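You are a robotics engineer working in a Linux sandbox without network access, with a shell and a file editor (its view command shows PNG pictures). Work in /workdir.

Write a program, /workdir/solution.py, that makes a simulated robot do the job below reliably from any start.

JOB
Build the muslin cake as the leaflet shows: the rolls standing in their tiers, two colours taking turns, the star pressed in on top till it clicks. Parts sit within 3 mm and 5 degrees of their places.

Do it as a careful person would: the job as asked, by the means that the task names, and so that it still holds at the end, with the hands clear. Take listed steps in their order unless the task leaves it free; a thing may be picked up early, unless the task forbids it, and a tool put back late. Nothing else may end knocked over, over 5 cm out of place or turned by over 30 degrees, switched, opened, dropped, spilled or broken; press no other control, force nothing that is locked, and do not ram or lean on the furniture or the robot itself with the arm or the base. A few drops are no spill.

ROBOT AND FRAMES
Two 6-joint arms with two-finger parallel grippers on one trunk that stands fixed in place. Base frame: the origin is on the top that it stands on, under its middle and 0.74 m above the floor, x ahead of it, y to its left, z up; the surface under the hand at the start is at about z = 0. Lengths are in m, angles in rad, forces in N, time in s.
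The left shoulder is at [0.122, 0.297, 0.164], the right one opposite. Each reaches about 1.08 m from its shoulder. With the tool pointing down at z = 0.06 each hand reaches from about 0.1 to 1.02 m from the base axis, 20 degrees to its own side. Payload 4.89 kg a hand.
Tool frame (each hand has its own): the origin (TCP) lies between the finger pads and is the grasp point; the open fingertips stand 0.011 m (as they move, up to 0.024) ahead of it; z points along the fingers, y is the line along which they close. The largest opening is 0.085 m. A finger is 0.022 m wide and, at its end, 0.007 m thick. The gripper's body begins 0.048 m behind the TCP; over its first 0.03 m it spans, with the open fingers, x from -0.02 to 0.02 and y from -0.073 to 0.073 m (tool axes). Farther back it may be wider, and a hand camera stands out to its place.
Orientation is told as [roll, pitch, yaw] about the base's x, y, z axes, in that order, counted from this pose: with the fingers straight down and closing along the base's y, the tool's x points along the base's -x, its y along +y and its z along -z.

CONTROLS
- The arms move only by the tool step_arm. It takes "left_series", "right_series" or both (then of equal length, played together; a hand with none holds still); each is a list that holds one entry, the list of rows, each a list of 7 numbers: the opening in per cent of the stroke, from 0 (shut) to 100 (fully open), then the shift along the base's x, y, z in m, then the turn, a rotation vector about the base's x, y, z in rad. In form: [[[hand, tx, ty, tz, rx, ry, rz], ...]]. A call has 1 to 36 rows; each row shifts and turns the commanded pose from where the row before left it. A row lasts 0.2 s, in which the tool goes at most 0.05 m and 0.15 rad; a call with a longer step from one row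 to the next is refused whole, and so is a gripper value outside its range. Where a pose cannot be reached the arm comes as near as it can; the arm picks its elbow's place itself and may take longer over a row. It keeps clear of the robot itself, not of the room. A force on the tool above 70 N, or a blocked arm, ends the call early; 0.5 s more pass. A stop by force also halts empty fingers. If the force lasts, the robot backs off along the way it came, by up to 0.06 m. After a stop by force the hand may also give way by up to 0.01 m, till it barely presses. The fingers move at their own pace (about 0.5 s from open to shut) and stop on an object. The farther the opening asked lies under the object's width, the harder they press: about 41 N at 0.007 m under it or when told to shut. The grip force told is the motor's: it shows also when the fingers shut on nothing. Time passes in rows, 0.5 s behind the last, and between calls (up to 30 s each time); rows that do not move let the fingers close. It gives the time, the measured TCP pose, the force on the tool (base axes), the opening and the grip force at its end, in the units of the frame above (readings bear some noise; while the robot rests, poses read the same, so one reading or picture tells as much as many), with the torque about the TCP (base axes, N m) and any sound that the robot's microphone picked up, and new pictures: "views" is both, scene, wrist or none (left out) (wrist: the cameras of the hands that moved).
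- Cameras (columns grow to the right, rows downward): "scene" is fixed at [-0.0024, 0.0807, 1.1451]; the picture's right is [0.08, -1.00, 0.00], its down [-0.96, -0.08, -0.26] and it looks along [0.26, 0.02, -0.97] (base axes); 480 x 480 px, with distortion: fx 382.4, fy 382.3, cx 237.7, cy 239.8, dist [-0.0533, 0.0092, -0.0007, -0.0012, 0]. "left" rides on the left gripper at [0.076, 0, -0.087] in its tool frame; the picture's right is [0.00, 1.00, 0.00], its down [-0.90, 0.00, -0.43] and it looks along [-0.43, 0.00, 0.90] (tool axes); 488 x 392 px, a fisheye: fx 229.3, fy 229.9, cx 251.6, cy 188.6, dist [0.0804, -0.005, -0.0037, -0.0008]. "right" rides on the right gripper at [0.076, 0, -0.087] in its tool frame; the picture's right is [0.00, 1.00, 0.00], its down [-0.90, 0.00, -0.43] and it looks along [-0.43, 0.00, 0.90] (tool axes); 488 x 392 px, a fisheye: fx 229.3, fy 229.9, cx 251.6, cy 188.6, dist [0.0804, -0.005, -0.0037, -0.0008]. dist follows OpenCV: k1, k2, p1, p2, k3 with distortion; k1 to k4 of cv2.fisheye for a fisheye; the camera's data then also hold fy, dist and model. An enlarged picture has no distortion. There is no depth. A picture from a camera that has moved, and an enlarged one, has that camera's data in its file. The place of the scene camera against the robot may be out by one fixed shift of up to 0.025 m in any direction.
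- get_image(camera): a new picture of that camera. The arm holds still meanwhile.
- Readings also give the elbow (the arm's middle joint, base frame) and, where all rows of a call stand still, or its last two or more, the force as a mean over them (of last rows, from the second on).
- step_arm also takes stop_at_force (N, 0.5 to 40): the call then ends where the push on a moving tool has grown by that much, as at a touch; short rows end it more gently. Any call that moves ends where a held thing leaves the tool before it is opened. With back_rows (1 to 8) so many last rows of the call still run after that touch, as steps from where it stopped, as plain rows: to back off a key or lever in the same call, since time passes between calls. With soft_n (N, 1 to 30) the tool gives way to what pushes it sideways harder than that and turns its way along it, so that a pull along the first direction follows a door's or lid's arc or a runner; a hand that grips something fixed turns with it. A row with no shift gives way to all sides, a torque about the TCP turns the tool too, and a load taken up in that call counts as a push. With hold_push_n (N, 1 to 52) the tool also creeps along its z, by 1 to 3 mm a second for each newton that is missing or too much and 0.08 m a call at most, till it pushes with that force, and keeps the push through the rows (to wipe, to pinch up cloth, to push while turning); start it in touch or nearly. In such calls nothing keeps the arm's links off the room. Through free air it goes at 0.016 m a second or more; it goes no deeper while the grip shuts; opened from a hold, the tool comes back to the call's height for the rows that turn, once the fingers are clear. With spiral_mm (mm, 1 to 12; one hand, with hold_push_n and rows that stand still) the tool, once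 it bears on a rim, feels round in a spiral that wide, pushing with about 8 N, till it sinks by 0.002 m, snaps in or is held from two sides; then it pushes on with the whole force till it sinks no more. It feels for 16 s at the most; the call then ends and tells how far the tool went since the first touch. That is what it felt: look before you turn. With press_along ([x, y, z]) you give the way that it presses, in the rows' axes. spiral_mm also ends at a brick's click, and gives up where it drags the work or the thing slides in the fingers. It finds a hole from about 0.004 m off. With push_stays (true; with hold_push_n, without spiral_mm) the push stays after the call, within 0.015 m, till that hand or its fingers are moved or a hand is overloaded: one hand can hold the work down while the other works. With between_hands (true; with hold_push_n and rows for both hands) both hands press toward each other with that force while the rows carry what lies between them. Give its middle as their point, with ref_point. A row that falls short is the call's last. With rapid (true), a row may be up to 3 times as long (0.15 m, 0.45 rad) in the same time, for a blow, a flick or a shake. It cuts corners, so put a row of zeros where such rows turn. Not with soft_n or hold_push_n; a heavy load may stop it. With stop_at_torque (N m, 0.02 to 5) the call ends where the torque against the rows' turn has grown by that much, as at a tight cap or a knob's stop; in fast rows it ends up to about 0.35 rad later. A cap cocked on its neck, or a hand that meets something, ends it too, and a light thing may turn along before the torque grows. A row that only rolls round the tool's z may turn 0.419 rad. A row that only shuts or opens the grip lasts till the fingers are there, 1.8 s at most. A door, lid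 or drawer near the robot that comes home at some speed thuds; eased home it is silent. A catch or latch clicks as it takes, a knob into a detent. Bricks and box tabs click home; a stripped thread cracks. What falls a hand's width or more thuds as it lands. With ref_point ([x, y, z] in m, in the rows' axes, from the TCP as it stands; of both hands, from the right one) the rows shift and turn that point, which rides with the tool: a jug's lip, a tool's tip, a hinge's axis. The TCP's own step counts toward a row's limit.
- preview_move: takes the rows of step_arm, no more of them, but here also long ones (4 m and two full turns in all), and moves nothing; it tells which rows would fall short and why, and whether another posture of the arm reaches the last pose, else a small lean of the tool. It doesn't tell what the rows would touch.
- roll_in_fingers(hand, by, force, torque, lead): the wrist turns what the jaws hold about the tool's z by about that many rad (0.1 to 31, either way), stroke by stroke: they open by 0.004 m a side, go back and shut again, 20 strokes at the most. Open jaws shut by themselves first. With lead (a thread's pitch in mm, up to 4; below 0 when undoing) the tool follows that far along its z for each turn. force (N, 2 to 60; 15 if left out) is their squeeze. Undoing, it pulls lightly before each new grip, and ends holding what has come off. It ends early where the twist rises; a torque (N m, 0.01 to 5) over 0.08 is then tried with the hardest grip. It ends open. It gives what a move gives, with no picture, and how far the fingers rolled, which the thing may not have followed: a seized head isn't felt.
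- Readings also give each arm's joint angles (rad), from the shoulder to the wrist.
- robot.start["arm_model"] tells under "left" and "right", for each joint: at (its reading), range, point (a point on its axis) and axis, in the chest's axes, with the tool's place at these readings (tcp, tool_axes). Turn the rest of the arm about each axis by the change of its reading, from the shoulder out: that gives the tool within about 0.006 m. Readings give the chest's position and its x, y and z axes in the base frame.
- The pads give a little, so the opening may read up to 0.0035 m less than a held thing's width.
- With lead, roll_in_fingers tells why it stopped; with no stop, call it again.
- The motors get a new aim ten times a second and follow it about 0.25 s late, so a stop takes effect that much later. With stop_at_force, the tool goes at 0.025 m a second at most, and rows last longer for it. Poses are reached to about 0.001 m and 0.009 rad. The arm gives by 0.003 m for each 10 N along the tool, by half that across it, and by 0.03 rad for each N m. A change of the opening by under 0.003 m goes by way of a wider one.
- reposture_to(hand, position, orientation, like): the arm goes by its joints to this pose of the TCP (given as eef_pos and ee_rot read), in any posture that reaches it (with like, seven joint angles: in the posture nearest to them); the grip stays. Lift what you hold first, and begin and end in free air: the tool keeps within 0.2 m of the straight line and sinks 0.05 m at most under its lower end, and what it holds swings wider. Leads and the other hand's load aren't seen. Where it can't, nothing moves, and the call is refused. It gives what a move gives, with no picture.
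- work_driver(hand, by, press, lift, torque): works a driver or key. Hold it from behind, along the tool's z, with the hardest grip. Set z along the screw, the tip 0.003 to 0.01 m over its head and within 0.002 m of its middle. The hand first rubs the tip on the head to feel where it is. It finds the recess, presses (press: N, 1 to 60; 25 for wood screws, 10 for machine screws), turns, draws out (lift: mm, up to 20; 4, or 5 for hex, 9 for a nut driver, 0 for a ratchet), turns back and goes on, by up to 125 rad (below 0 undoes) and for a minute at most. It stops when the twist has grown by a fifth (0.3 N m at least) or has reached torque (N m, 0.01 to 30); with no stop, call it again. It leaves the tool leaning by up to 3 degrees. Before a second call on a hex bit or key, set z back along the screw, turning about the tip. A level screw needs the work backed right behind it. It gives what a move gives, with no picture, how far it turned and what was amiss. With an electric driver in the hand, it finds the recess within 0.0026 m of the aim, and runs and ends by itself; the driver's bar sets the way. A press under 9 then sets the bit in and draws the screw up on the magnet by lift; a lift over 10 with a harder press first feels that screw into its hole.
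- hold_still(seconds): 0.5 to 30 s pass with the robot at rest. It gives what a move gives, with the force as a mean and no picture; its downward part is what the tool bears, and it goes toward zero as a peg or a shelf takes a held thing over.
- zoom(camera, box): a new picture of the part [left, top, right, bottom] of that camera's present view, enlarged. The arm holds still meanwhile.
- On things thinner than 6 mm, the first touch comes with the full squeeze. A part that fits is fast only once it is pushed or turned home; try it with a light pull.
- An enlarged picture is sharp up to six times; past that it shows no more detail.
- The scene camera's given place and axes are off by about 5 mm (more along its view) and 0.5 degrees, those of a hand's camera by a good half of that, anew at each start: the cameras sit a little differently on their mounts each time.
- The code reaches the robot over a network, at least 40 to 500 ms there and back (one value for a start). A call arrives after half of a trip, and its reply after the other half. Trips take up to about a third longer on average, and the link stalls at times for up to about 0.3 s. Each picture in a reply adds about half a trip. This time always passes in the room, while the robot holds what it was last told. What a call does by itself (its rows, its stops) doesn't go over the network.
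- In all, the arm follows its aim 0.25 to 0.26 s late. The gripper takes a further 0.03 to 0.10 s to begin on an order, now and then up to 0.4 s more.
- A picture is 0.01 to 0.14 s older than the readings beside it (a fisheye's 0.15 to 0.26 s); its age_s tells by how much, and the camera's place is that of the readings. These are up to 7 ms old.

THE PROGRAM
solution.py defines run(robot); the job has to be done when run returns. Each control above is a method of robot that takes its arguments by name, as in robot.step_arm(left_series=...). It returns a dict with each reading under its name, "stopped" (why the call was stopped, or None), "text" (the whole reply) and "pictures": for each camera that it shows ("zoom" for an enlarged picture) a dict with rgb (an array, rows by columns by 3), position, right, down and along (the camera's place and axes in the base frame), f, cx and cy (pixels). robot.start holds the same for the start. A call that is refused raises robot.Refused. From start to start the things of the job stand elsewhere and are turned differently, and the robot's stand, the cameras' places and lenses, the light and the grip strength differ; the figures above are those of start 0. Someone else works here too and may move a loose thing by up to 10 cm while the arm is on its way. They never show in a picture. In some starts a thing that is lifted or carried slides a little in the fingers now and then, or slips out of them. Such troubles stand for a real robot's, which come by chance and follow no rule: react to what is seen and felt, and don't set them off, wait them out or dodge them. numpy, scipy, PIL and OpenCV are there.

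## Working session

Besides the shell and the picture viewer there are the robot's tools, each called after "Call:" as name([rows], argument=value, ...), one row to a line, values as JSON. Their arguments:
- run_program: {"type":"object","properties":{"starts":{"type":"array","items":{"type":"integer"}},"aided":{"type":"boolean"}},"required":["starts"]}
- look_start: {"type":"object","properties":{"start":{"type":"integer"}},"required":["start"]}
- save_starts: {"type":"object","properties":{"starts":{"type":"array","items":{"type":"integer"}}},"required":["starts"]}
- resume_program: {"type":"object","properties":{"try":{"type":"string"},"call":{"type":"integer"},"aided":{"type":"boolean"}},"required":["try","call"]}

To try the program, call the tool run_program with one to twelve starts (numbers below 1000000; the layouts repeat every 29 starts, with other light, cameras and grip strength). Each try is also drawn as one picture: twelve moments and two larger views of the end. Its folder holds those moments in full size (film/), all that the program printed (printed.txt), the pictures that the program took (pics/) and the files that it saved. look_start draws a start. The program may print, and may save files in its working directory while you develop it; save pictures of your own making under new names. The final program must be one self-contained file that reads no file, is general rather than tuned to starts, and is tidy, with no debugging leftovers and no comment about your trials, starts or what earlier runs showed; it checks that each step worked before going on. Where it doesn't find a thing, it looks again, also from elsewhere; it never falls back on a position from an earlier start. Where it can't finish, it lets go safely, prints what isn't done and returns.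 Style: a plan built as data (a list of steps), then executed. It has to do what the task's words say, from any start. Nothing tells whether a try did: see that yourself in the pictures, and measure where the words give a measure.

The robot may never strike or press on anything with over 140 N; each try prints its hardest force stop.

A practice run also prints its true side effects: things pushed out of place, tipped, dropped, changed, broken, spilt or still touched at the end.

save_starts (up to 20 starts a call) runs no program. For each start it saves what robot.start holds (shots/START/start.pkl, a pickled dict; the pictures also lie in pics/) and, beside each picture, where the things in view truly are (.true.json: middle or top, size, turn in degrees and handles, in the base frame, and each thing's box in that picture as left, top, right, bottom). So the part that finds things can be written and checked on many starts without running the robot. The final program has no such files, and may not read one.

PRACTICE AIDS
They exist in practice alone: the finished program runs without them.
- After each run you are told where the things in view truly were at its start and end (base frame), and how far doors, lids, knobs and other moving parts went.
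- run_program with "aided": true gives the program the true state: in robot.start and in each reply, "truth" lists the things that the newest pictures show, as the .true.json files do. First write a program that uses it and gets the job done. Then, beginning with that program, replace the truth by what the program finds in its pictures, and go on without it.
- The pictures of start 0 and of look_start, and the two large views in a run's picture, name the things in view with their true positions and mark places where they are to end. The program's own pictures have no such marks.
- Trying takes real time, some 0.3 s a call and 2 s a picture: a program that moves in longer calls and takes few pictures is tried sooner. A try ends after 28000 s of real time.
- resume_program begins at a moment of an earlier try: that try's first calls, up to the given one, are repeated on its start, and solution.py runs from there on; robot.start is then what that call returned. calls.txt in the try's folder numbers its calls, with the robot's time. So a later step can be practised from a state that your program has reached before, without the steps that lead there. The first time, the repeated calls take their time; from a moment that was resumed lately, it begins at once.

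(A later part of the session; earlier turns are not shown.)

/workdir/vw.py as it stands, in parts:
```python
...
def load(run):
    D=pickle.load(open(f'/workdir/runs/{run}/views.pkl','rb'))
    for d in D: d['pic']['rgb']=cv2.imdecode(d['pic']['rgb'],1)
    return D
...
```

```bash
cd /workdir && cat src/70_*.py src/90_*.py dev.py
```

```text
# ------------------------------------------------------------- looking round

# Outward angle, reach, roll and lean of the poses from which each arm surveys the table.
SURVEY = [(-1.2, 0.5, 0, -0.3), (-1.0, 0.3, 0, -0.3), (-0.4, 0.4, -1.5, -0.3), (-0.2, 0.4, -1.5, 0.7),
          (0.4, 0.33, 0, 0.35), (0.4, 0.4, 1.5, -0.3), (1.0, 0.5, 1.5, -0.3), (1.2, 0.5, 0, 0.7),
          (1.2, 0.5, -1.5, -0.3), (1.8, 0.3, -1.5, -0.3), (1.8, 0.3, -1.5, 0.35)]
FOOT_SURVEY = [(0.42, -0.7), (0.3, -0.6), (0.24, -0.2)]
SURVEY_HEIGHT = 0.33
TABLE = np.array([[-0.12, -1.15], [0.76, 1.15]])
SURE = {Roll: 0.55, Tray: 0.75, Star: 9.0}

Vantage = namedtuple("Vantage", "pose sight")


class Lookout:
    """Finds the parts and keeps the room's list of them true."""

    def __init__(self, room):
        self.room = room
        self.arm = room.arms[0]
        self.first_views = {}

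    def vantages(self, point, distance, leans=(-0.25, 0.1, 0.45, 0.8)):
        """The arm and parking that can best look at a point, and the poses to look from."""
        room, choices = self.room, []
        ahead = CAMERA + distance * turn([0, 0.2 - CAMERA_DIP, 0])[:, 2]
        poses = [pose_with(ahead, point, yaw, lean) for yaw in np.arange(12) * np.pi / 6 for lean in leans]
        for arm in room.arms:
            parking = room.parkings(room.other(arm))[0]
            clearance = Clearance(room, arm, parking)
            found = [Vantage(pose, (point - pose.p - pose.axes @ CAMERA) / distance)
                     for pose in poses if clearance(pose, berth=0.04) > 0.005]
            choices.append((len(found) * (2 if arm is self.arm else 1), arm, parking, found))
        return sorted(choices, key=lambda choice: -choice[0])

    def tour(self, arm, parking, vantages, count, first=-UP):
        """Visits a few vantages that differ most, beginning with the one that looks most nearly along first."""
        def marks(vantage):
            return np.r_[vantage.sight, 0.25 * heading(vantage.pose.yaw)]

        def merit(vantage):
            effort = 0.03 * abs(wrap(vantage.pose.yaw - arm.pose.yaw))
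            if not visited:
                return vantage.sight @ first - effort
            return min(np.linalg.norm(marks(vantage) - marks(other)) for other in visited) - effort

        visited, left = [], list(vantages)
        if left:
            self.room.make_way(arm, parking)
            self.arm = arm
        while left and len(visited) < count:
            vantage = left.pop(np.argmax([merit(each) for each in left]))
            if any(arm.allowed(way) for way in itertools.islice(self.room.ways(arm, vantage.pose), 1)):
                self.room.travel(arm, vantage.pose)
                visited.append(vantage)
                yield arm

    def visit(self, point, distance, count, first=-UP, **choice):
        _, arm, parking, vantages = self.vantages(point, distance, **choice)[0]
        return self.tour(arm, parking, vantages, count, first)

    def check_feet(self):
        """Looks round each arm's foot before it first turns: its shoulder would hit a tall part there."""
        room = self.room
        for arm in room.arms:
            outward, views = -arm.side * arm.facing_in(arm.pose), []
            for reach, lean in FOOT_SURVEY:
                room.travel(arm, arm.station(outward, reach, SURVEY_HEIGHT, 0.0, lean))
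                views.append(room.look(arm))
            arm.tint, self.first_views[arm] = table_tint(views), views
            scan = Scan([View(view.picture, arm.mount, arm.tint, view.robot) for view in views],
                        arm.base - 0.25, arm.base + 0.25)
            room.loose = self.likeliest([claim for claim in self.claims(scan) if claim.score > 0.25
                                         and apart(claim.middle, arm.base) < 0.2], room.loose)

    def sweep(self):
        """Pictures of the whole table, for each arm's camera."""
        room, views = self.room, {}
        for arm in room.arms:
            room.park(arm)
        for arm in room.arms:
            views[arm] = self.first_views.pop(arm, [])
            for outward, reach, roll, lean in SURVEY[::-1]:
                pose = arm.station(outward, reach, SURVEY_HEIGHT + 0.04 * (len(room.cake) > 13), roll, lean)
                if any(arm.allowed(way) for way in itertools.islice(room.ways(arm, pose), 1)):
                    room.travel(arm, pose)
                    views[arm].append(room.look(arm))
            room.park(arm)
            arm.tint = table_tint(views[arm])
        return views

    def survey(self):
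        """Looks over the whole table; the first time, it also finds how the cameras sit."""
        room, views = self.room, self.sweep()

        def scan():
            return Scan([View(view.picture, arm.mount, arm.tint, view.robot, view.parts)
                         for arm in room.arms for view in views[arm]], *TABLE)

        if not room.leaflets or not all(arm.mount.any() for arm in room.arms):
            rough = scan()
            room.leaflets = rough.leaflets()
            room.wall = max([edge + 0.19 for edge, _, _ in room.leaflets] or [room.wall])
            room.loose = self.likeliest(self.claims(rough))
            self.calibrate()
        room.loose = []
        self.take_stock(scan())

    def calibrate(self):
        trays = [thing for thing in self.room.loose if isinstance(thing.shape, Tray)]
        for arm in self.room.arms:
            choices = [(min(len(vantages), 30) * tray.score, tray, parking, vantages) for tray in trays
                       for _, each, parking, vantages in self.vantages(tray.along(0.04), 0.25) if each is arm]
            for _, tray, parking, vantages in sorted(choices, key=lambda choice: -choice[0]):
                if arm.mount.any():
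                    break
                views = [self.room.zoom(arm, tray.along(tray.shape.rim_top), tray.shape.rim_out + 0.025)
                         for _ in self.tour(arm, parking, vantages, 5)]
                mount, miss = fit_mount(views, tray)
                if miss < 0.8:
                    arm.mount = mount

    def claims(self, scan):
        """What looks like a part and is neither robot, leaflet nor cake."""
        room = self.room

        def possible(claim):
            x, y, _ = claim.middle
            return (all(apart(claim.middle, arm.base) > 0.08 for arm in room.arms) and np.hypot(x, y) > 0.055
                    and all(x < edge or abs(y - middle) > LEAFLET_WIDTH / 2 for edge, middle, _ in room.leaflets)
                    and x < room.wall - 0.03 and not any(claim.overlaps(part) for part in room.cake))

        return [claim for claim in scan.claims() if possible(claim)]

    def lacking(self, claim, known):
        """Whether a part of this kind is still unaccounted for, and the place is not taken."""
        count = next(count for shape, colour, count in KIT if (shape, colour) == (claim.shape, claim.colour))
        held = [arm.load for arm in self.room.arms if arm.load]
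        same = [thing for thing in known + held + self.room.cake
                if (thing.shape, thing.colour) == (claim.shape, claim.colour)]
        return len(same) < count and not any(claim.overlaps(thing) for thing in known)

    def likeliest(self, claims, known=()):
        known = list(known)
        for claim in claims:
            if self.lacking(claim, known):
                known.append(claim)
        return known

    def take_stock(self, scan):
        """Replaces what was believed about the scanned area; whatever is doubtful gets a closer look."""
        room, claims = self.room, self.claims(scan)
        known = [thing for thing in room.loose if not scan.covers(thing.middle)]
        known = self.likeliest([claim for claim in claims if claim.upright and claim.colour != "white"
                                and claim.score > SURE[type(claim.shape)]], known)
        room.loose = self.likeliest(claims, known)
        for check in (self.standing, self.lying):
            misses = Counter()
            for claim in claims:
                kind = claim.shape, claim.colour
                if misses[kind] < 4 and self.lacking(claim, known):
                    found = check(claim)
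                    misses[kind] += not found
                    known = self.likeliest([found] if found else [], known)
        room.loose = known
        inside = ((room.clutter[:, :2] > (scan.x.min(), scan.y.min()))
                  & (room.clutter[:, :2] < (scan.x.max(), scan.y.max()))).all(1)
        clutter = [cell for cell in scan.clutter()
                   if all(apart(cell, (x, y)) > radius + 0.02
                          for thing in known + room.cake for x, y, radius, _ in thing.pillars())]
        room.clutter = np.vstack([room.clutter[~inside], np.reshape(clutter, (-1, 4))])

    def standing(self, claim):
        """The part as a close look shows it, if it stands upright there."""
        thing = replace(claim, foot=claim.middle * [1, 1, 0], axis=UP)
        if claim.shape is STAR:
            views = [self.room.zoom(arm, thing.along(STAR.middle), 0.05)
                     for arm in self.visit(thing.along(STAR.middle), 0.22, 2, heading(0) - UP, leans=(-0.25, 0.1))]
            return fit_star(views, thing) if len(views) == 2 else None
        for arm in self.visit(thing.top, 0.24, 1):
            view = self.room.zoom(arm, thing.top, thing.shape.radius + 0.035)
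            return fit_roll(view, thing, 0.03) if isinstance(thing.shape, Roll) else fit_tray(view, thing, 0.02)
        return None

    def lying(self, claim):
        """The roll as a look at one of its ends shows it, if it lies there."""
        if not isinstance(claim.shape, Roll):
            return None
        middle = claim.middle * [1, 1, 0] + claim.shape.radius * UP
        axis = heading(0) if claim.upright else claim.axis
        for sight in (axis, -axis, np.cross(UP, axis)):
            for arm in self.visit(middle, 0.25, 1, sight - 0.5 * UP, leans=(-0.6, -0.4)):
                found = fit_lying_roll(self.room.zoom(arm, middle, 0.075), claim)
                if found:
                    return found
        return None

    def look_round(self, place):
        """Takes stock of the table round a place."""
        point = place * [1, 1, 0]
        views = [self.room.look(arm) for arm in self.visit(point, 0.36, 4, leans=(-0.1, 0.2, 0.45))]
        if len(views) > 1:
            self.take_stock(Scan(views, point - 0.16, point + 0.16))


# ------------------------------------------------------------------ the plan

TRIES = 3

Tier = namedtuple("Tier", "tray roll ring count colours")
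Step = namedtuple("Step", "words action shape colour tier index", defaults=(None,) * 4)

TIERS = [Tier(BOARD, MUSLIN, 0.0454, 6, ("blue", "white")),
         Tier(WIDE, CLOTH, 0.0344, 6, ("yellow", "green")),
         Tier(NARROW, SOCK, 0.0245, 5, ("pink",))]


def make_plan():
    plan = [Step("look round the arms' feet", Builder.check_feet),
            Step("find the board and the parts", Builder.find_parts)]
    for tier in TIERS:
        if tier.tray is not BOARD:
            plan.append(Step(f"put the {tier.tray.name} on the peg", Builder.stack_tier, tier.tray, "wood"))
        for index, colour in zip(range(tier.count), itertools.cycle(tier.colours)):
            plan.append(Step(f"stand {tier.roll.name} {index + 1} ({colour}) in the {tier.tray.name}",
                             Builder.stand_roll, tier.roll, colour, tier, index))
    return plan + [Step("press the star in", Builder.press_star, STAR, "gold"),
                   Step("take the hands clear", Builder.clear_hands)]


def run(robot):
    builder, plan = Builder(robot), make_plan()
    for number, step in enumerate(plan):
        if not builder.attempt(step):
            print("Not done: " + "; ".join(left.words for left in plan[number:]))
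            return
    print("The cake is built.")


# ---- development wrapper
import time, pickle, traceback
LOG=open('log.txt','w'); T0=time.process_time()
def log(*a,**k): print(*a,file=LOG,flush=True,**k)
def mm(v): return np.round(np.asarray(v,float)*1e3,1).tolist()
def show(x):
    if isinstance(x,Thing): return f"<{x} {mm(x.foot)} ax{np.round(np.degrees(x.axis[:2]),1).tolist()} s{x.score:.2f}>"
    if isinstance(x,Pose): return f"P({mm(x.p)},{x.yaw:.2f},{x.lean:.2f})"
    if isinstance(x,Move): return f"M({x.merit*1e3:.1f},{x.arm.name},park{mm(x.parking.p)},{show(x.grip)},{x.seat and (round(float(x.seat.yaw),2),x.seat.offset)})"
    if isinstance(x,(tuple,list)): return '('+', '.join(show(y) for y in x[:25])+')'
    if isinstance(x,np.ndarray): return str(mm(x))
    return str(x)[:60]
def trace(owner,name,args=()):
    f=owner[name] if isinstance(owner,dict) else getattr(owner,name)
    def g(*a,**k):
        t=time.process_time(); r=f(*a,**k); log(' ',name,*[show(a[i]) for i in args],'->',show(r),'%.1fs'%(time.process_time()-t)); return r
    if isinstance(owner,dict): owner[name]=g
    else: setattr(owner,name,g)
for n in ('fit_roll','fit_tray','fit_star','fit_lying_roll','fit_mount'): trace(globals(),n,(1,))
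trace(Builder,'choose')
_follow=Arm.follow
def follow(self,poses,**o):
    try: return _follow(self,poses,**o)
    finally:
        g=poses[-1]; r=self.reply
        log('    mv',NCALL[0],self.name[0],len(poses),show(g),'err',mm(self.p-g.p),np.round(turn_between(g.axes,self.axes)*1e3).astype(int).tolist(),'F',np.round(self.force,1).tolist(),'w',mm(self.width),*o,r['stopped'] or '',{k:v for k,v in r.items() if not k.startswith(('left','right','chest')) and k not in('text','pictures','stopped','clock','truth')} or '', r['text'].replace('\n',' | ') if 'spiral_mm' in o else '')
Arm.follow=follow
_attempt=Builder.attempt
def attempt(self,step):
    log('==',step.words,'clock',self.room.arms[0].reply.get('clock'),self.room.arms[1].reply.get('clock'),'cpu %.0f'%(time.process_time()-T0),'wall %.0f'%(time.time()-W0))
    r=_attempt(self,step)
    if step.shape is None: log('loose',*[show(t) for t in self.room.loose+self.room.cake],sep='\n   '); log('leaflets',self.room.leaflets,len(self.room.clutter))
    return r
Builder.attempt=attempt
_init=Setback.__init__
def init(self,*a): _init(self,*a); log('!! SETBACK',a)
Setback.__init__=init
PICS=[]
_view=Room.view
def view(self,arm,picture,without=None):
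    v=_view(self,arm,picture,without); log('    pic',NCALL[0],arm.name,'zoom' if not v.fisheye else 'wide')
    PICS.append(dict(call=NCALL[0],arm=arm.name,pic=dict(picture,rgb=cv2.imencode('.png',picture['rgb'])[1]),mount=arm.mount,tint=arm.tint,robot=v.robot,parts=[(t.shape.name,t.colour,t.foot,t.axis) for t in v.parts],p=arm.p,axes=arm.axes,load=arm.load and (arm.load.shape.name,arm.load.colour,arm.load.foot,arm.load.axis)))
    return v
Room.view=view
NCALL=[0]
class Counting:
    def __init__(self,r): self.r=r
    def __getattr__(self,n):
        f=getattr(self.r,n)
        if n in('start','Refused'): return f
        def g(**k):
            NCALL[0]+=1; r=f(**k)
            if n=='preview_move' and 'short' in r['text']: log('    preview',r['text'][-230:])
            return r
        return g
_run=run
def run(robot):
    global W0; W0=time.time()
    try: _run(Counting(robot))
    except BaseException: log(traceback.format_exc()); print(traceback.format_exc()[-600:])
    log('end cpu %.0f'%(time.process_time()-T0),'wall %.0f'%(time.time()-W0))
    pickle.dump(PICS,open('views.pkl','wb'))
```

```bash
cd /workdir && cat src/80_*.py
```

```text
# -------------------------------------------------------------- the handwork

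FINGER_ROOM, LET_GO, SQUEEZE = 0.014, 0.005, 0.008
HOVER = 0.03
OFF_CENTRE, LAST_GRIP = 0.004, 0.012
GOOD_SLACK = 0.012

# How a part is to be held (its axis so far off the pads' middle, the fingertips so deep) and where it goes.
Seat = namedtuple("Seat", "foot yaw offset depth")
Move = namedtuple("Move", "merit arm parking grip seat")


def grip_width(shape):
    return {Roll: lambda: 2 * shape.radius, Tray: lambda: 2 * shape.post, Star: lambda: shape.thickness}[type(shape)]()


def grip_top(shape):
    """Height of the upper end of what the fingers close on."""
    return shape.post_top if isinstance(shape, Tray) else shape.height


def hand_on(thing, yaw, lean, offset, depth):
    """The pose in which the hand holds a part."""
    pad = min(depth / 2, 0.011)
    pose = pose_with([offset, 0, fingertip(grip_width(thing.shape)) - pad],
                     thing.along(grip_top(thing.shape) - depth + pad), yaw, lean)
    hand = carried(hand_balls(grip_width(thing.shape)), pose)
    return pose.shifted(UP * max(0.0, 0.004 - (hand[:, 2] - hand[:, 3]).min()))


def upright_pose(load, foot, yaw):
    """The pose in which the part in the hand stands upright with its foot there."""
    return pose_with(load.foot, foot, yaw, np.arctan2(load.axis[0], -load.axis[2]))


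class Builder:
    """Carries out the steps of the plan."""

    def __init__(self, robot):
        self.robot = robot
        self.room = Room(robot)
        self.lookout = Lookout(self.room)
        self.phase = 0.0

    @property
    def tray(self):
        return [part for part in self.room.cake if isinstance(part.shape, Tray)][-1]

    @property
    def ring(self):
        """The rolls that stand in the uppermost tray."""
        return self.room.cake[self.room.cake.index(self.tray) + 1:]

    # ---- where things go

    def slot(self, tier, index):
        """The bearing of a place in a tier's ring, and the foot of a roll in it."""
        step = 2 * np.pi / tier.count
        snug = 0.0004 / tier.ring * ((tier.count - 2) / 2 - index) * (index < tier.count - 1)
        angle = self.phase + index * step + snug
        return angle, self.tray.along(tier.tray.floor) + tier.ring * heading(angle)

    def seats(self, step):
        """The ways to put a step's part in its place."""
        shape, tray = step.shape, self.tray
        if isinstance(shape, Tray):
            return [Seat(tray.along(tray.shape.post_top), yaw, 0.0, 0.024) for yaw in np.arange(8) * np.pi / 4]
        if shape is STAR:
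            return [Seat(tray.along(NARROW.post_top - STAR.peg), self.phase + side * np.pi / 2, 0.0, 0.038)
                    for side in (1, -1)]
        angle, foot = self.slot(step.tier, step.index)
        if step.index == step.tier.count - 1:
            return [Seat(foot + (LAST_GRIP + 0.002) * UP, angle + turned, 0.0, LAST_GRIP) for turned in (0, np.pi)]
        return [Seat(foot, angle + np.radians(27) + turned, side * OFF_CENTRE, shape.grip_depth)
                for turned, side in ((0, 1), (np.pi, -1))]

    def approach(self, load, seat):
        """The poses from which the hand looks at the cake and from which it lowers the part into its seat."""
        over = max(part.top[2] for part in self.room.cake)
        final = upright_pose(load, seat.foot, seat.yaw)
        entry = final.shifted((over + 0.006 - seat.foot[2]) * UP)
        ahead = 0.012 if isinstance(load.shape, Roll) else -0.004
        camera = self.tray.foot - ahead * heading(seat.yaw)
        viewing = pose_with(CAMERA, camera, seat.yaw, final.lean).at_height(entry.p[2] + 0.03)
        return viewing, entry, final

    # ---- choosing how

    def seat_slack(self, clearance, thing, seat):
        """The room that an arm has for putting a part in its seat."""
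        standing = replace(thing, foot=seat.foot, axis=UP)
        pose = hand_on(standing, seat.yaw, 0.0, seat.offset, seat.depth)
        viewing, entry, final = self.approach(standing.seen_from(pose.p, pose.axes), seat)
        opening = grip_width(thing.shape) + LET_GO
        return min(clearance(viewing, opening), clearance(entry, opening, NARROW_BERTH),
                   clearance(final, opening, -GOOD_SLACK))

    @staticmethod
    def grip_slack(clearance, thing, pose):
        opening = grip_width(thing.shape) + FINGER_ROOM
        slack = clearance(pose, opening, NARROW_BERTH)
        for back in (0.03, 0.065) * bool(slack > -0.005):
            slack = min(slack, clearance(pose.backed(back), opening, NARROW_BERTH))
        return slack

    def grips(self, thing, offset, depth, leans):
        """Poses in which a part could be taken and then stood upright."""
        if thing.shape is STAR and thing.upright:
            return [hand_on(thing, thing.yaw + turned, lean, offset, depth) for turned in (0, np.pi) for lean in leans]
        if thing.upright:
            return [hand_on(thing, yaw, lean, offset, depth) for yaw in np.arange(24) * np.pi / 12 for lean in leans]
        ends = [thing, replace(thing, foot=thing.top, axis=-thing.axis)]
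        return [hand_on(end, bearing(end.axis * lean), lean, 0.0, depth)
                for end in ends for lean in (1.0, 0.8, -0.55, -0.75)]

    def direct_moves(self, thing, step, source=None):
        """Ways to take a part straight from above and put it into the cake, the best first."""
        room, moves = self.room, []
        for number in range(len(PARKINGS) * thing.upright):
            for arm in room.arms:
                parking = room.parkings(room.other(arm))[number]
                clearance, grips = Clearance(room, arm, parking, source or thing), {}
                for seat in self.seats(step):
                    slack = self.seat_slack(clearance, thing, seat)
                    if slack > 0 and seat.offset not in grips:
                        grips[seat.offset] = [(self.grip_slack(clearance, thing, pose), pose)
                                              for pose in self.grips(thing, seat.offset, seat.depth, [0.0])]
                    for room_to_grip, pose in grips[seat.offset] if slack > 0 else []:
                        effort = (0.001 * abs(wrap(pose.yaw - seat.yaw)) + 0.0005 * abs(wrap(pose.yaw - arm.pose.yaw))
                                  + 0.004 * (arm is not self.lookout.arm) + 0.001 * (seat.offset < 0))
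                        if room_to_grip > 0:
                            moves.append(Move(min(slack, room_to_grip, GOOD_SLACK) - effort, arm, parking, pose, seat))
            if any(move.merit > 0.002 for move in moves):
                break
        return sorted(moves, key=lambda move: -move.merit)

    def relay_moves(self, thing, step):
        """Ways to take a part somehow and stand it where it can be taken straight from above."""
        room, moves = self.room, []
        depth = self.seats(step)[0].depth if not isinstance(thing.shape, Roll) else thing.shape.grip_depth
        poses = self.grips(thing, 0.0, depth, (0.0, 0.25, -0.25, 0.5, -0.5, 0.75, -0.7, 1.0))
        for number in range(len(PARKINGS)):
            for arm in room.arms:
                parking = room.parkings(room.other(arm))[number]
                clearance = Clearance(room, arm, parking, thing)
                slacks = [(self.grip_slack(clearance, thing, pose), pose) for pose in poses]
                moves += [Move(min(slack, 0.02) - 0.012 * abs(pose.lean), arm, parking, pose, None)
                          for slack, pose in slacks if slack > -0.002]
            if any(move.merit > 0.002 for move in moves):
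                break
        return sorted(moves, key=lambda move: -move.merit)

    def choose(self, step):
        """A part for this step and the move to make with it."""
        room = self.room
        things = [thing for thing in room.loose if (thing.shape, thing.colour) == (step.shape, step.colour)]
        things.sort(key=lambda thing: apart(thing.foot, self.tray.foot))
        for planner in (self.direct_moves, self.relay_moves):
            for thing in things:
                for move in planner(thing, step)[:30:3]:
                    room.make_way(move.arm, move.parking)
                    way = next(room.ways(move.arm, self.hover(thing, move.grip)), None)
                    if way and move.arm.allowed(way[::2] + straight(way[-1], move.grip, 0.01)):
                        return thing, move
        raise Setback(f"no {step.colour} {step.shape.name} is in sight and reach")

    # ---- taking and setting down

    @staticmethod
    def hover(thing, grip):
        """The pose on the way to a grip in which the fingertips are a little short of the part."""
        shape, along = thing.shape, grip.axes[:, 2]
        nearest = min((end - grip.p) @ along for end in (thing.foot, thing.top))
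        nearest -= shape.radius * np.linalg.norm(np.cross(thing.axis, along)) * isinstance(shape, Roll)
        return grip.backed(fingertip(0.01) - nearest + HOVER)

    def measure(self, arm, thing, reach):
        """The part as the hand's camera shows it from where it is."""
        shape = thing.shape
        if isinstance(shape, Tray):
            view = self.room.zoom(arm, thing.along(shape.rim_top), shape.rim_out + reach + 0.004, thing)
            return fit_tray(view, thing, reach)
        if shape is STAR:
            return fit_star([self.room.zoom(arm, thing.along(STAR.middle), 0.045, thing)], thing) and thing
        if not thing.upright:
            return thing
        return fit_roll(self.room.zoom(arm, thing.top, shape.radius + reach + 0.002, thing), thing, reach)

    def take(self, thing, move):
        room, arm, shape = self.room, move.arm, thing.shape
        self.lookout.arm = arm
        arm.opening = round(grip_width(shape) + FINGER_ROOM, 4)
        room.travel(arm, self.hover(thing, move.grip))
        found = self.measure(arm, thing, 0.012)
        if not found:
            raise Setback(f"the {thing} is not where it was", thing.middle)
        grip = move.grip.shifted(found.foot - thing.foot)
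        thing.foot = found.foot
        near = self.hover(thing, grip).backed(0.004 - HOVER)
        arm.go(near, 0.02)
        grip = grip.shifted(arm.settle(near, np.zeros(3), 0.0006))
        if not arm.feel(grip):
            raise Setback(f"the fingers touched something on their way down to the {thing}", thing.middle)
        arm.set_opening(grip_width(shape) - SQUEEZE)
        if abs(arm.width - grip_width(shape) + 0.001) > 0.003:
            raise Setback(f"the fingers did not close on the {thing}", thing.middle)
        room.loose.remove(thing)
        if not thing.upright and thing.axis @ arm.axes[:, 2] > 0:
            thing = replace(thing, foot=thing.top, axis=-thing.axis)
        load = thing.seen_from(arm.p, arm.axes)
        arm.load = replace(load, foot=load.foot * [1, 0, 1], axis=load.axis * [1, 0, 1] / np.hypot(*load.axis[::2]))
        if not arm.go(arm.pose.shifted(0.012 * UP), 0.01) or not arm.go(self.hover(thing, grip).shifted(0.012 * UP), 0.02):
            raise Setback(f"the {thing} could not be lifted")

    def release(self, arm):
        """Opens the fingers a little and draws them back. Gives the part as it was left."""
        thing, arm.load = arm.held, None
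        arm.set_opening(grip_width(thing.shape) + LET_GO)
        clear = self.hover(thing, arm.pose)
        arm.feel(clear.backed(0.004 - HOVER))
        arm.go(clear, 0.02)
        return thing

    def set_down(self, arm, step=None):
        """Stands the part in the hand on a free spot, if a step is given one that suits it."""
        room, clearance = self.room, Clearance(self.room, arm)
        opening = grip_width(arm.load.shape) + LET_GO
        for spot in room.free_spots(arm.held):
            standing = replace(arm.load, foot=spot, axis=UP)
            poses = [upright_pose(arm.load, spot, yaw) for yaw in arm.pose.yaw + np.arange(12) * np.pi / 6]
            poses = [pose for pose in poses if clearance(pose, opening, 0.01) > 0.005
                     and clearance(self.hover(standing, pose), opening) > 0.005]
            poses.sort(key=lambda pose: abs(wrap(pose.yaw - arm.pose.yaw)))
            for pose in poses[:3]:
                standing.yaw = pose.yaw
                if next(room.ways(arm, pose.shifted(0.03 * UP)), None) and (not step or self.direct_moves(standing, step)):
                    room.travel(arm, pose.shifted(0.03 * UP))
                    arm.feel(pose.shifted(-0.008 * UP))
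                    self.release(arm)
                    room.loose.append(standing)
                    return
        raise Setback(f"there is no free spot for the {arm.load}")

    # ---- the cake

    def sight_cake(self, arm):
        """Measures the uppermost tray anew and shifts the whole cake with it."""
        tray = self.tray
        view = self.room.zoom(arm, tray.along(tray.shape.post_top), tray.shape.rim_out + 0.008, tray)
        found = fit_tray(view, tray, 0.008)
        if not found:
            raise Setback("the cake is not where it was", tray.foot)
        shift = found.foot - tray.foot
        for part in self.room.cake:
            part.foot = part.foot + shift
        return view

    def bring(self, step):
        """Fetches the step's part and holds it over the cake. Gives the arm and the part's seat."""
        thing, move = self.choose(step)
        if move.seat is None:
            self.take(thing, move)
            self.set_down(move.arm, step)
            thing, move = self.choose(step)
        if move.seat is None:
            raise Setback(f"the {thing} cannot be brought to the cake")
        arm, number = move.arm, [seat.yaw for seat in self.seats(step)].index(move.seat.yaw)
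        self.take(thing, move)
        self.room.travel(arm, self.approach(arm.load, move.seat)[0])
        self.sight_cake(arm)
        self.check_grip(arm)
        return arm, self.seats(step)[number]

    def check_grip(self, arm):
        held = arm.held
        if isinstance(held.shape, Roll):
            found = fit_roll(self.room.zoom(arm, held.top, held.shape.radius + 0.008, arm.load), held, 0.006)
        elif isinstance(held.shape, Tray):
            view = self.room.zoom(arm, held.along(held.shape.rim_top), held.shape.rim_out + 0.006, arm.load)
            found = fit_tray(view, held, 0.005, loose=True)
        else:
            self.room.zoom(arm, held.along(STAR.middle), 0.045, arm.load)
            found = held
        if not found:
            raise Setback(f"the {held} has shifted in the fingers")
        arm.load = found.seen_from(arm.p, arm.axes)

    def lower(self, arm, pose):
        """Feels its way to a pose and sets the foot of the part in the hand right."""
        if not arm.feel(pose):
            raise Setback(f"the {arm.load} touched the cake too early")
        return arm.settle(pose, arm.load.foot)

    # ---- the steps

    def check_feet(self, step):
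        self.lookout.check_feet()

    def find_parts(self, step):
        room = self.room
        self.lookout.survey()
        room.cake = [thing for thing in room.loose if thing.shape is BOARD]
        room.loose = [thing for thing in room.loose if thing.shape is not BOARD]
        if not room.cake:
            raise Setback("the board is not in sight")

    def stand_roll(self, step):
        arm, seat = self.bring(step)
        _, entry, final = self.approach(arm.load, seat)
        angle, foot = self.slot(step.tier, step.index)
        aside = 0.0025 * heading(angle) + 0.0015 * heading(angle + np.pi / 2) * (0 < step.index < step.tier.count - 1)
        over_rim = final.shifted((self.tray.along(step.tier.tray.rim_top)[2] + 0.003 - seat.foot[2]) * UP)
        arm.go(entry.shifted(aside), 0.025)
        correction = arm.settle(entry.shifted(aside), arm.load.foot, 0.0007)
        if not arm.feel(over_rim.shifted(aside + correction + 0.004 * UP)):
            raise Setback(f"the {arm.load} touched the cake too early")
        arm.feel(over_rim.shifted(correction))
        correction = arm.settle(over_rim, arm.load.foot)
        last = step.index == step.tier.count - 1
        arm.feel(final.shifted(correction - 0.002 * UP * (not last)))
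        if arm.held.foot[2] > seat.foot[2] + 0.004:
            raise Setback(f"the {arm.load} did not go down into its place")
        roll = replace(self.release(arm), foot=foot, axis=UP)
        self.room.cake.append(roll)
        found = self.measure(arm, roll, 0.006)
        if not found:
            raise Setback(f"the {roll} does not stand in its place")
        roll.foot = found.foot

    def stack_tier(self, step):
        arm, seat = self.bring(step)
        _, entry, final = self.approach(arm.load, seat)
        arm.go(entry, 0.025)
        correction = arm.settle(entry, arm.load.foot, 0.0003)
        arm.feel(final.shifted(correction - 0.002 * UP))
        if arm.held.foot[2] > seat.foot[2] + 0.003:
            arm.follow([arm.pose] * 3, hold_push_n=8, spiral_mm=4)
            arm.aim_p, arm.aim_axes = arm.p, arm.axes
            arm.feel(arm.pose.at_height(final.p[2] - 0.002))
        if arm.held.foot[2] > seat.foot[2] + 0.003:
            raise Setback(f"the {arm.load} did not go down over the peg")
        tier = replace(self.release(arm), foot=seat.foot, axis=UP)
        self.room.cake.append(tier)
        if not self.measure(arm, tier, 0.004):
            raise Setback(f"the {tier} does not sit on the post")

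    def press_star(self, step):
        arm, seat = self.bring(step)
        _, entry, final = self.approach(arm.load, seat)
        arm.go(entry, 0.025)
        correction = arm.settle(entry, arm.load.foot, 0.0003)
        arm.feel(final.shifted(correction - 0.002 * UP))
        if arm.held.foot[2] > seat.foot[2] + STAR.peg - 0.002:
            arm.follow([arm.pose] * 3, hold_push_n=8, spiral_mm=4)
            arm.aim_p, arm.aim_axes = arm.p, arm.axes
        for force in (8, 14, 20, 28):
            arm.go(arm.pose.shifted(-0.008 * UP), 0.001, stop_at_force=force)
        star = replace(self.release(arm), foot=seat.foot, axis=UP, yaw=seat.yaw)
        self.room.cake.append(star)

    def clear_hands(self, step):
        for arm in self.room.arms:
            self.room.park(arm)

    # ---- setbacks

    def recover(self, setback):
        room = self.room
        for arm in room.arms:
            if arm.p[2] < 0.3:
                if not arm.load:
                    arm.set_opening(max(arm.opening, arm.width + LET_GO))
                arm.feel(arm.pose.backed(0.06))
            if arm.load:
                self.set_down(arm)
        if setback.place is not None:
            self.lookout.look_round(setback.place)
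        if len(room.loose) + len(room.cake) < sum(count for _, _, count in KIT):
            self.lookout.survey()

    def attempt(self, step):
        """Does a step, with a few more tries if it meets setbacks. Tells whether it is done."""
        setback = None
        for _ in range(TRIES):
            try:
                if setback:
                    self.recover(setback)
                step.action(self, step)
                return True
            except Setback as trouble:
                print(f"{step.words}: {trouble}")
                setback = trouble
        return False
```

```bash
cd /workdir && cat known.py x1.py mkx.sh mkdev.sh lg.sh vw.py fake.py ed.py sv.py; ls runs; ls runs/012_start4 runs/012_start2
```

```text
# known.py RUN -> python source that presets what the survey of that run found
import sys,re,numpy as np,vw
def src(run):
    D=vw.load(run); m={d['arm']:(d['mount'].tolist(),np.array(d['tint'],float).tolist()) for d in D}
    t=open(f'/workdir/runs/{run}/log.txt').read(); t=t[t.index('== find'):]; t=t[t.index('\nloose'):]; t=t[:t.index('\n==')] if '\n==' in t else t
    L=[(n,eval(p)) for n,p in re.findall(r'<([a-z ]+) (\[.*?\]) ax',t)]
    lf=[[float(x) for x in g.split(',')] for g in re.findall(r'array\(\[(.*?)\]\)',t)]
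    return repr((m,L,lf))
PRE='''
def preset(B,data):
    m,L,lf=data; R=B.room
    for a in R.arms: a.mount,a.tint=map(np.array,m[a.name])
    for n,p in L:
        shape,colour=[(s,c) for s,c,_ in KIT if n in (s.name,c+' '+s.name)][0]
        (R.cake if shape is BOARD else R.loose).append(Thing(shape,colour,np.array(p)/1000,UP,1.))
    R.leaflets=[np.array(x) for x in lf]; R.wall=max(x[0] for x in lf)+.19
def near(R,x,y): return min(R.loose,key=lambda t:apart(t.foot,(x,y)))
'''
def exp_bias(B):
    R=B.room; L,A=R.arms
    R.loose.append(Thing(STAR,'gold',np.array([.195,.397,0]),UP))
    R.park(L); 
    for _ in B.lookout.tour(A,R.parkings(L)[0],[v for c in B.lookout.vantages(R.cake[0].along(.04),.25) if c[1] is A for v in c[3]],6):
        R.zoom(A,R.cake[0].along(.056),.09)
    for xy in [(.221,.118),(.25,-.268),(.325,-.47)]:
        t=near(R,*xy); sh=t.shape; log('ROLL',show(t))
        for yaw in (1.2,1.2-np.pi):
            A.opening=round(2*sh.radius+FINGER_ROOM,4)
            g=hand_on(t,yaw,0,0.004,sh.grip_depth); h=B.hover(t,g)
            R.travel(A,pose_with(CAMERA,t.top+.17*UP,yaw)); fit_roll(R.zoom(A,t.top,sh.radius+.012),t,.008)
            R.travel(A,h.shifted(.08*UP)); fit_roll(R.zoom(A,t.top,sh.radius+.012),t,.008)
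            A.go(h,.02); f=fit_roll(R.zoom(A,t.top,sh.radius+.012),t,.008)
            t.foot=f.foot; g=hand_on(t,yaw,0,0.004,sh.grip_depth)
            A.go(g.shifted(.028*UP),.02); fit_roll(R.zoom(A,t.top,sh.radius+.012),t,.008)
            A.feel(g); fit_roll(R.zoom(A,t.top,sh.radius+.008),t,.006)
            if yaw<0:
                A.set_opening(2*sh.radius-SQUEEZE); fit_roll(R.zoom(A,t.top,sh.radius+.008),t,.006)
                A.set_opening(2*sh.radius+FINGER_ROOM); fit_roll(R.zoom(A,t.top,sh.radius+.008),t,.006)
            A.feel(h)
def exp_arm(B):
    R=B.room; L,A=R.arms; R.park(A)
    for P in (Pose(np.array([.395,-.023,.2]),-.58),Pose(np.array([.316,.16,.2]),-2.62)):
        R.travel(L,P); log('STILL')
        for i in range(4): L.follow([L.pose]*(1,1,3,6)[i])
        for d in ([1,0,0],[0,1,0]):
            log('STEPS',d)
            for s in [.0005]*5+[-.0005]*6: L.follow([L.pose.shifted(s*np.array(d))])
        log('DOWN')
        for i in range(3): L.follow(straight(L.pose,L.pose.shifted(-.015*UP),.005),stop_at_force=3)
        log('UP')
        for i in range(3): L.follow(straight(L.pose,L.pose.shifted(.015*UP),.005)+[L.pose.shifted(.015*UP)]*3)
        log('WIGGLE')
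        for i in range(4):
            p=L.pose; L.follow([p.shifted(r*heading(2.1*k+i)) for k,r in enumerate((.003,.0025,.002,.0015,.001,.0005,0,0))])
def exp_tier(B):
    R=B.room; L,A=R.arms; R.park(L)
    plan=make_plan()
    step=[s for s in plan if s.shape is WIDE][0]
    arm,seat=B.bring(step)
    _,entry,final=B.approach(arm.load,seat)
    for off,opt in [((0,0),{}),((.0012,0),dict(soft_n=1.5)),((0,-.002),dict(soft_n=1.5)),((-.0015,.0015),dict(soft_n=1.0)),((0,0),dict(soft_n=1.5))]:
        o=np.array([*off,0]); log('OFFSET',off,opt)
        arm.go(entry.shifted(o),.02); c=arm.settle(entry.shifted(o),arm.load.foot,.0003)
        for z in (.014,.008,-.002):
            ok=arm.follow(straight(arm.pose,arm.pose.at_height(final.p[2]+z),.003),stop_at_force=5,**opt); log(arm.reply['text'][:200] if 'soft' in arm.reply['text'] or 'gave' in arm.reply['text'] else '')
            if opt: arm.aim_p,arm.aim_axes=arm.p,arm.axes
            log('foot',mm(arm.held.foot-seat.foot))
            if arm.reply['stopped']: break
        if off==(0,0) and opt: break
        arm.go(arm.pose.at_height(entry.p[2]),.01)
        R.travel(arm,B.approach(arm.load,seat)[0]); B.sight_cake(arm); B.check_grip(arm); seat=seat._replace(foot=B.tray.along(.1)); _,entry,final=B.approach(arm.load,seat)
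    tier=replace(B.release(arm),foot=seat.foot,axis=UP); R.cake.append(tier); B.measure(arm,tier,.004)
    step=[s for s in plan if s.shape is NARROW][0]
    arm,seat=B.bring(step); _,entry,final=B.approach(arm.load,seat)
    arm.go(entry,.02); arm.settle(entry,arm.load.foot,.0003)
    arm.follow(straight(arm.pose,arm.pose.at_height(final.p[2]-.002),.003),stop_at_force=5,soft_n=1.5); arm.aim_p,arm.aim_axes=arm.p,arm.axes; log('foot',mm(arm.held.foot-seat.foot))
    tier=replace(B.release(arm),foot=seat.foot,axis=UP); R.cake.append(tier); B.measure(arm,tier,.004)
    star=[t for t in R.loose if t.shape is STAR][0]; f=B.lookout.standing(star); star.foot,star.yaw=f.foot,f.yaw
    step=[s for s in plan if s.shape is STAR][0]
    arm,seat=B.bring(step); _,entry,final=B.approach(arm.load,seat)
    arm.go(entry,.02); arm.settle(entry,arm.load.foot,.0003)
    arm.follow(straight(arm.pose,arm.pose.at_height(final.p[2]-.002),.003),stop_at_force=4,soft_n=1.5); arm.aim_p,arm.aim_axes=arm.p,arm.axes; log('foot',mm(arm.held.foot-seat.foot))
    for force in (8,14,20,28):
        arm.follow(straight(arm.pose,arm.pose.shifted(-.012*UP),.001),stop_at_force=force); log('foot',mm(arm.held.foot-seat.foot),arm.reply['text'][:160],arm.reply['text'][-200:])
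    B.release(arm); B.lookout.standing(Thing(STAR,'gold',seat.foot,UP)); 
    for a in B.lookout.visit(seat.foot+.04*UP,.2,2,heading(0),leans=(-.6,)): R.zoom(a,seat.foot+.03*UP,.06)
def run(robot):
    B=Builder(robot); x=robot.start['left_joint angles'][0]
    n={182:2,407:12,600:4}[min((182,407,600),key=lambda k:abs(k/1000-x))]
    preset(B,DATA[n]); {2:exp_bias,12:exp_arm,4:exp_tier}[n](B)
#!/bin/sh
# mkx.sh x.py start:run ... -> solution.py = lib + experiment + dev wrapper
cd /workdir && ./build.sh && x=$1 && shift && python3 - "$x" "$@" <<'P'
import sys,known
d='{'+','.join(a.split(':')[0]+':'+known.src(a.split(':')[1]) for a in sys.argv[2:])+'}'
open('solution.py','w').write(open('lib.py').read()+known.PRE+'DATA='+d+'\n'+open(sys.argv[1]).read()+open('dev.py').read())
P
#!/bin/sh
cd /workdir && ./build.sh && cat lib.py dev.py > solution.py && python3 -m pyflakes lib.py 2>/dev/null; python3 -c "import lib"
#!/bin/sh
# lg.sh RUN FROM TO : compact log between two patterns, without survey moves
sed -n "/$2/,/$3/p" /workdir/runs/$1/log.txt | grep -v "pic " | grep -v ",330.0\]\|,420.0\]\|,370.0\]" | sed 's/stop_at_force/sf/; s/stopped in row \([0-9]*\).*the force on the tool changed.*/STOP\1/; s/^ *//; s/, /,/g; s/ax\[0.0,0.0\] //g' | cut -c1-${4:-170}
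import pickle,sys,numpy as np,cv2
def load(run):
    D=pickle.load(open(f'/workdir/runs/{run}/views.pkl','rb'))
    for d in D: d['pic']['rgb']=cv2.imdecode(d['pic']['rgb'],1)
    return D
if __name__=='__main__':
    D={d['call']:d for d in load(sys.argv[1])}; ims=[]
    for c in sys.argv[3:]:
        im=D[int(c)]['pic']['rgb'][:,:,::-1].copy(); im=cv2.copyMakeBorder(im,0,488-im.shape[0],0,0,0); cv2.putText(im,c,(5,25),0,.8,(0,0,255),2); ims.append(im)
    n=min(4,len(ims)); ims+=[ims[0]*0]*(-len(ims)%n); o=np.vstack([np.hstack(ims[i:i+n]) for i in range(0,len(ims),n)]); s=float(sys.argv[2])
    cv2.imwrite('/workdir/pics/a.png',cv2.resize(o,None,fx=s,fy=s,interpolation=cv2.INTER_AREA))
from sv import *
class Fake:
    class Refused(Exception): pass
    def __init__(s,n):
        s.start=start(n); s.st=dict(s.start); s.calls=0; s.t=0
    def put(s,name,pose):
        s.st[name+'_eef_pos']=pose.p; s.st[name+'_ee_rot']=Rotation.from_matrix(pose.axes@FINGERS_DOWN).as_euler('xyz')
    def step_arm(s,**k):
        s.calls+=1
        for name in('left','right'):
            for row in k.get(name+'_series',[[]])[0]:
                s.t+=.2
                s.st[name+'_eef_pos']=np.add(s.st[name+'_eef_pos'],row[1:4])
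                s.st[name+'_ee_rot']=(Rotation.from_rotvec(row[4:])*Rotation.from_euler('xyz',s.st[name+'_ee_rot'])).as_euler('xyz')
                s.st[name+'_width']=row[0]/100*STROKE
        return dict(s.st,stopped=None,text='')
    def preview_move(s,**k): s.calls+=1; return dict(text='ok')
def setpose(arm,pose):
    arm.robot.put(arm.name,pose); arm.read(dict(arm.robot.st,stopped=None)); arm.aim_p,arm.aim_axes=arm.p,arm.axes
def sub(f,a,b,n=1):
    f='/workdir/src/'+[x for x in __import__('os').listdir('/workdir/src') if x.startswith(str(f))][0]
    s=open(f).read(); assert s.count(a)>=1,(f,a); assert n==0 or s.count(a)==1,('many',f,a); open(f,'w').write(s.replace(a,b))
import glob,pickle,sys; sys.path.insert(0,'/workdir')
from lib import *
from lay import truth
def surveys():
    o={}
    for f in sorted(glob.glob('runs/00[78]_start*/survey.pkl')): o[int(f.split('start')[1].split('/')[0])]=f
    return dict(sorted(o.items()))
def start(s): return pickle.load(open(f'shots/{s}/start.pkl','rb'))
def views(s,f=None):
    D=pickle.load(open(f or surveys()[s],'rb')); S=start(s) if s<20 else start(0); K={n:Kinematics(S,n) for n in('left','right')}; V=[]
    for d in D:
        B=[MAST]+[k.column for k in K.values()]
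        for n,k in K.items():
            p=Pose(*d['poses'][n]); B+=[*(k.links(p) or []),carried(hand_balls(STROKE),p)]
        V.append(View(d['pic'],robot=np.vstack(B)))
    for n in K:
        mine=[v for v,d in zip(V,D) if d['arm']==n]; t=table_tint(mine)
        for v in mine: v.tint=t
    return V
def mosaic(sc,z=0.03):
    G=np.stack([sc.x,sc.y,0*sc.x+z],-1); T=0;W=1e-9
    for v in sc.views:
        uv=v.pixels(G).astype(np.float32); d=np.linalg.norm(G-v.centre,axis=-1); w=((cv2.remap(v.depth,uv,None,cv2.INTER_NEAREST)>d)*(.4/d)**10)[...,None]
        T=T+w*cv2.remap(v.rgb,uv,None,cv2.INTER_LINEAR)/v.tint; W=W+w
    return np.clip(T/W,0,255).astype(np.uint8)
002_start0
003_start2
004_start4
005_start4
006_start4
007_start0
007_start1
007_start8
008_start0
008_start10
008_start12
008_start14
008_start16
008_start18
008_start19
009_start2
010_start10
010_start13
010_start2
011_start2
011_start4
012_start12
012_start2
012_start4
013_start12
013_start2
013_start4
runs/012_start2:
calls.txt
film
film.png
log.txt
pics
printed.txt
solution.py
views.pkl

runs/012_start4:
calls.txt
film
film.png
log.txt
pics
printed.txt
solution.py
views.pkl
```

```bash
cd /workdir && grep -n "fit_mount\|fit_tray" runs/012_start4/log.txt | head -50 | cut -c1-220; echo; python3 -c "
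import vw,numpy as np
for r in ['012_start4','012_start2','012_start12']:
    D=vw.load(r); print(r,{d['arm']:(np.round(d['mount']*1e3,1).tolist()) for d in D})
"; tail -30 runs/012_start4/log.txt | cut -c1-220
```

```text
77:  fit_tray <wide tier [420.0, 162.5, 0.0] ax[0.0, 0.0] s1.19> -> <wide tier [417.4, 155.4, 1.3] ax[-0.2, 0.2] s1.00> 0.2s
78:  fit_tray <wide tier [420.0, 162.5, 0.0] ax[0.0, 0.0] s1.19> -> <wide tier [422.5, 161.2, -0.2] ax[-0.3, -0.3] s1.00> 0.2s
79:  fit_tray <wide tier [420.0, 162.5, 0.0] ax[0.0, 0.0] s1.19> -> <wide tier [422.4, 159.4, 3.1] ax[-0.4, -0.3] s0.98> 0.2s
80:  fit_tray <wide tier [420.0, 162.5, 0.0] ax[0.0, 0.0] s1.19> -> <wide tier [421.0, 155.6, 2.8] ax[-0.4, 0.1] s0.99> 0.2s
81:  fit_tray <wide tier [420.0, 162.5, 0.0] ax[0.0, 0.0] s1.19> -> <wide tier [423.5, 155.6, 0.8] ax[-0.7, 0.1] s1.00> 0.2s
82:  fit_mount <wide tier [420.0, 162.5, 0.0] ax[0.0, 0.0] s1.19> -> ([-2.0, 0.0, 1.8, -8.1, -2.2, 0.4], 0.3330633983664098) 1.2s
94:  fit_tray <wide tier [420.0, 162.5, 0.0] ax[0.0, 0.0] s1.19> -> <wide tier [419.8, 158.1, 0.1] ax[-0.2, -0.3] s0.99> 0.2s
95:  fit_tray <wide tier [420.0, 162.5, 0.0] ax[0.0, 0.0] s1.19> -> <wide tier [420.2, 157.8, 1.0] ax[-0.3, 0.3] s0.99> 0.2s
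96:  fit_tray <wide tier [420.0, 162.5, 0.0] ax[0.0, 0.0] s1.19> -> <wide tier [419.5, 158.5, 0.7] ax[-0.4, -0.2] s1.00> 0.2s
97:  fit_tray <wide tier [420.0, 162.5, 0.0] ax[0.0, 0.0] s1.19> -> <wide tier [421.0, 158.4, 0.3] ax[-0.9, -0.0] s0.99> 0.2s
98:  fit_tray <wide tier [420.0, 162.5, 0.0] ax[0.0, 0.0] s1.19> -> <wide tier [419.6, 158.1, 0.5] ax[-0.3, -0.3] s0.99> 0.2s
99:  fit_mount <wide tier [420.0, 162.5, 0.0] ax[0.0, 0.0] s1.19> -> ([0.3, -1.8, 0.3, -6.2, -0.3, -1.2], 0.3822199030258407) 1.4s
149:  fit_tray <board [285.0, -47.5, 0.0] ax[0.0, 0.0] s1.35> -> <board [284.4, -49.9, 0.0] ax[0.0, 0.0] s1.00> 0.1s
174:  fit_tray <board [284.4, -49.9, 0.0] ax[0.0, 0.0] s1.35> -> <board [284.6, -49.7, 0.0] ax[0.0, 0.0] s1.00> 0.1s

012_start4 {'left': [0.0, 0.0, 0.0, 0.0, 0.0, 0.0], 'right': [0.3, -1.8, 0.3, -6.2, -0.3, -1.2]}
012_start2 {'left': [0.6, 2.5, -0.3, -2.5, 3.6, 4.6], 'right': [-0.2, -0.7, -1.0, 0.3, -5.3, 4.7]}
012_start12 {'left': [1.4, 0.0, -4.2, -7.4, 4.0, -0.7], 'right': [2.0, -2.0, 3.7, -3.6, 1.9, 6.1]}
    pic 247 right zoom
  fit_roll <blue muslin [500.0, 340.0, 0.0] ax[0.0, 0.0] s0.76> -> <blue muslin [500.1, 341.1, 0.0] ax[0.0, 0.0] s0.89> 0.1s
    mv 248 r 3 P([496.6, 343.1, 103.2],2.62,0.00) err [-0.6, 0.3, -0.5] [6, 5, -4] F [0.1, 0.0, -0.1] w 58.5   
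    mv 249 r 1 P([497.2, 342.8, 103.2],2.62,0.00) err [-1.0, 0.5, -0.6] [5, 5, -4] F [0.2, -0.4, 0.7] w 58.5   
    mv 250 r 8 P([497.2, 342.8, 72.6],2.62,0.00) err [-0.4, 0.2, -0.3] [5, 5, -4] F [0.2, 0.1, 0.1] w 58.5 stop_at_force   
    mv 251 r 1 P([497.2, 342.8, 72.6],2.62,0.00) err [-0.6, -0.0, -0.0] [4, -3, -4] F [-0.2, 0.4, 2.8] w 43.8   
    mv 252 r 3 P([497.2, 342.8, 84.6],2.62,0.00) err [-0.5, 0.3, -0.3] [6, -4, -3] F [-0.2, -0.2, -0.8] w 43.8   
    mv 253 r 5 P([497.2, 342.8, 141.2],2.62,0.00) err [-0.5, 0.3, -0.5] [6, -4, -3] F [0.3, -0.3, -0.7] w 43.8   
!! SETBACK ('the right arm has no free way',)
    mv 254 r 14 P([497.2, 342.8, 201.2],2.62,0.00) err [-0.9, -0.4, -1.4] [6, -4, -3] F [-0.4, 0.3, -0.4] w 43.8 stop_at_force   
    mv 256 r 7 P([496.6, 341.9, 102.6],2.62,0.00) err [-0.2, 0.5, -1.2] [6, -4, -3] F [0.8, -0.2, 0.4] w 43.8   
    mv 257 r 10 P([496.6, 341.9, 64.6],2.62,0.00) err [-0.2, 0.1, 7.8] [4, -3, -3] F [1.4, -0.2, 1.2] w 43.8 stop_at_force stopped in row 9 (right hand): the force on the tool changed by as much as was asked; the command
    mv 258 r 1 P([496.4, 342.0, 72.4],2.62,0.00) err [-0.2, 0.2, -0.2] [-3, 2, 0] F [-1.0, 0.0, -0.6] w 48.4   
    mv 259 r 8 P([496.4, 342.0, 103.1],2.62,0.00) err [-0.2, 0.3, -0.7] [-3, 2, 0] F [0.7, 0.6, -0.3] w 48.4 stop_at_force   
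    mv 260 r 3 P([496.4, 342.0, 129.1],2.62,0.00) err [-0.2, 0.1, -0.3] [-3, 2, 0] F [0.3, 0.0, 0.4] w 48.4   
  choose -> (<blue muslin [500.0, 340.0, 0.0] ax[0.0, 0.0] s0.76>, M(11.9,right,park[181.6, 843.9, 420.0],P([496.5, 342.0, 72.6],2.62,0.00),(2.57, 0.004))) 0.6s
    mv 263 r 1 P([496.5, 342.0, 129.2],2.62,0.00) err [-0.2, 0.1, -0.5] [-3, 1, 5] F [0.1, 0.4, -0.3] w 58.4   
    pic 264 right zoom
  fit_roll <blue muslin [500.0, 340.0, 0.0] ax[0.0, 0.0] s0.76> -> <blue muslin [500.6, 340.5, 0.0] ax[0.0, 0.0] s0.89> 0.0s
    mv 265 r 3 P([497.1, 342.5, 103.2],2.62,0.00) err [-0.7, -0.6, -0.1] [-4, 2, 5] F [-0.1, -0.3, 0.6] w 58.4   
    mv 266 r 1 P([497.8, 343.0, 103.2],2.62,0.00) err [-0.6, 0.2, -0.3] [-4, 2, 5] F [1.2, -1.5, 0.7] w 58.4   
    mv 267 r 1 P([497.7, 342.4, 103.2],2.62,0.00) err [-0.4, -0.5, 0.2] [-3, 1, 5] F [-0.4, -0.9, -0.5] w 58.4   
    mv 268 r 1 P([497.6, 342.9, 103.2],2.62,0.00) err [-0.4, 0.3, -0.4] [-4, 2, 5] F [-0.3, 0.0, 0.6] w 58.4   
    mv 269 r 1 P([497.5, 342.2, 103.2],2.62,0.00) err [-0.2, -0.1, 0.0] [-3, 1, 5] F [0.1, -0.1, 0.2] w 58.4   
    mv 270 r 8 P([497.5, 342.2, 72.6],2.62,0.00) err [-0.5, 0.4, -0.1] [-4, 2, 5] F [0.5, -0.4, 0.7] w 58.4 stop_at_force   
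    mv 271 r 1 P([497.5, 342.2, 72.6],2.62,0.00) err [-0.5, 0.4, 0.3] [-4, 2, 5] F [-0.9, 0.5, 0.4] w 44.2   
    mv 272 r 3 P([497.5, 342.2, 84.6],2.62,0.00) err [-0.6, 0.1, -0.3] [-4, 2, 5] F [-0.9, 0.4, -0.5] w 44.2   
    mv 273 r 5 P([497.5, 342.2, 141.2],2.62,0.00) err [0.4, 0.3, -0.1] [-4, 2, 5] F [0.3, 0.5, 0.5] w 44.2   
!! SETBACK ('the right arm has no free way',)
end cpu 90 wall 395
```

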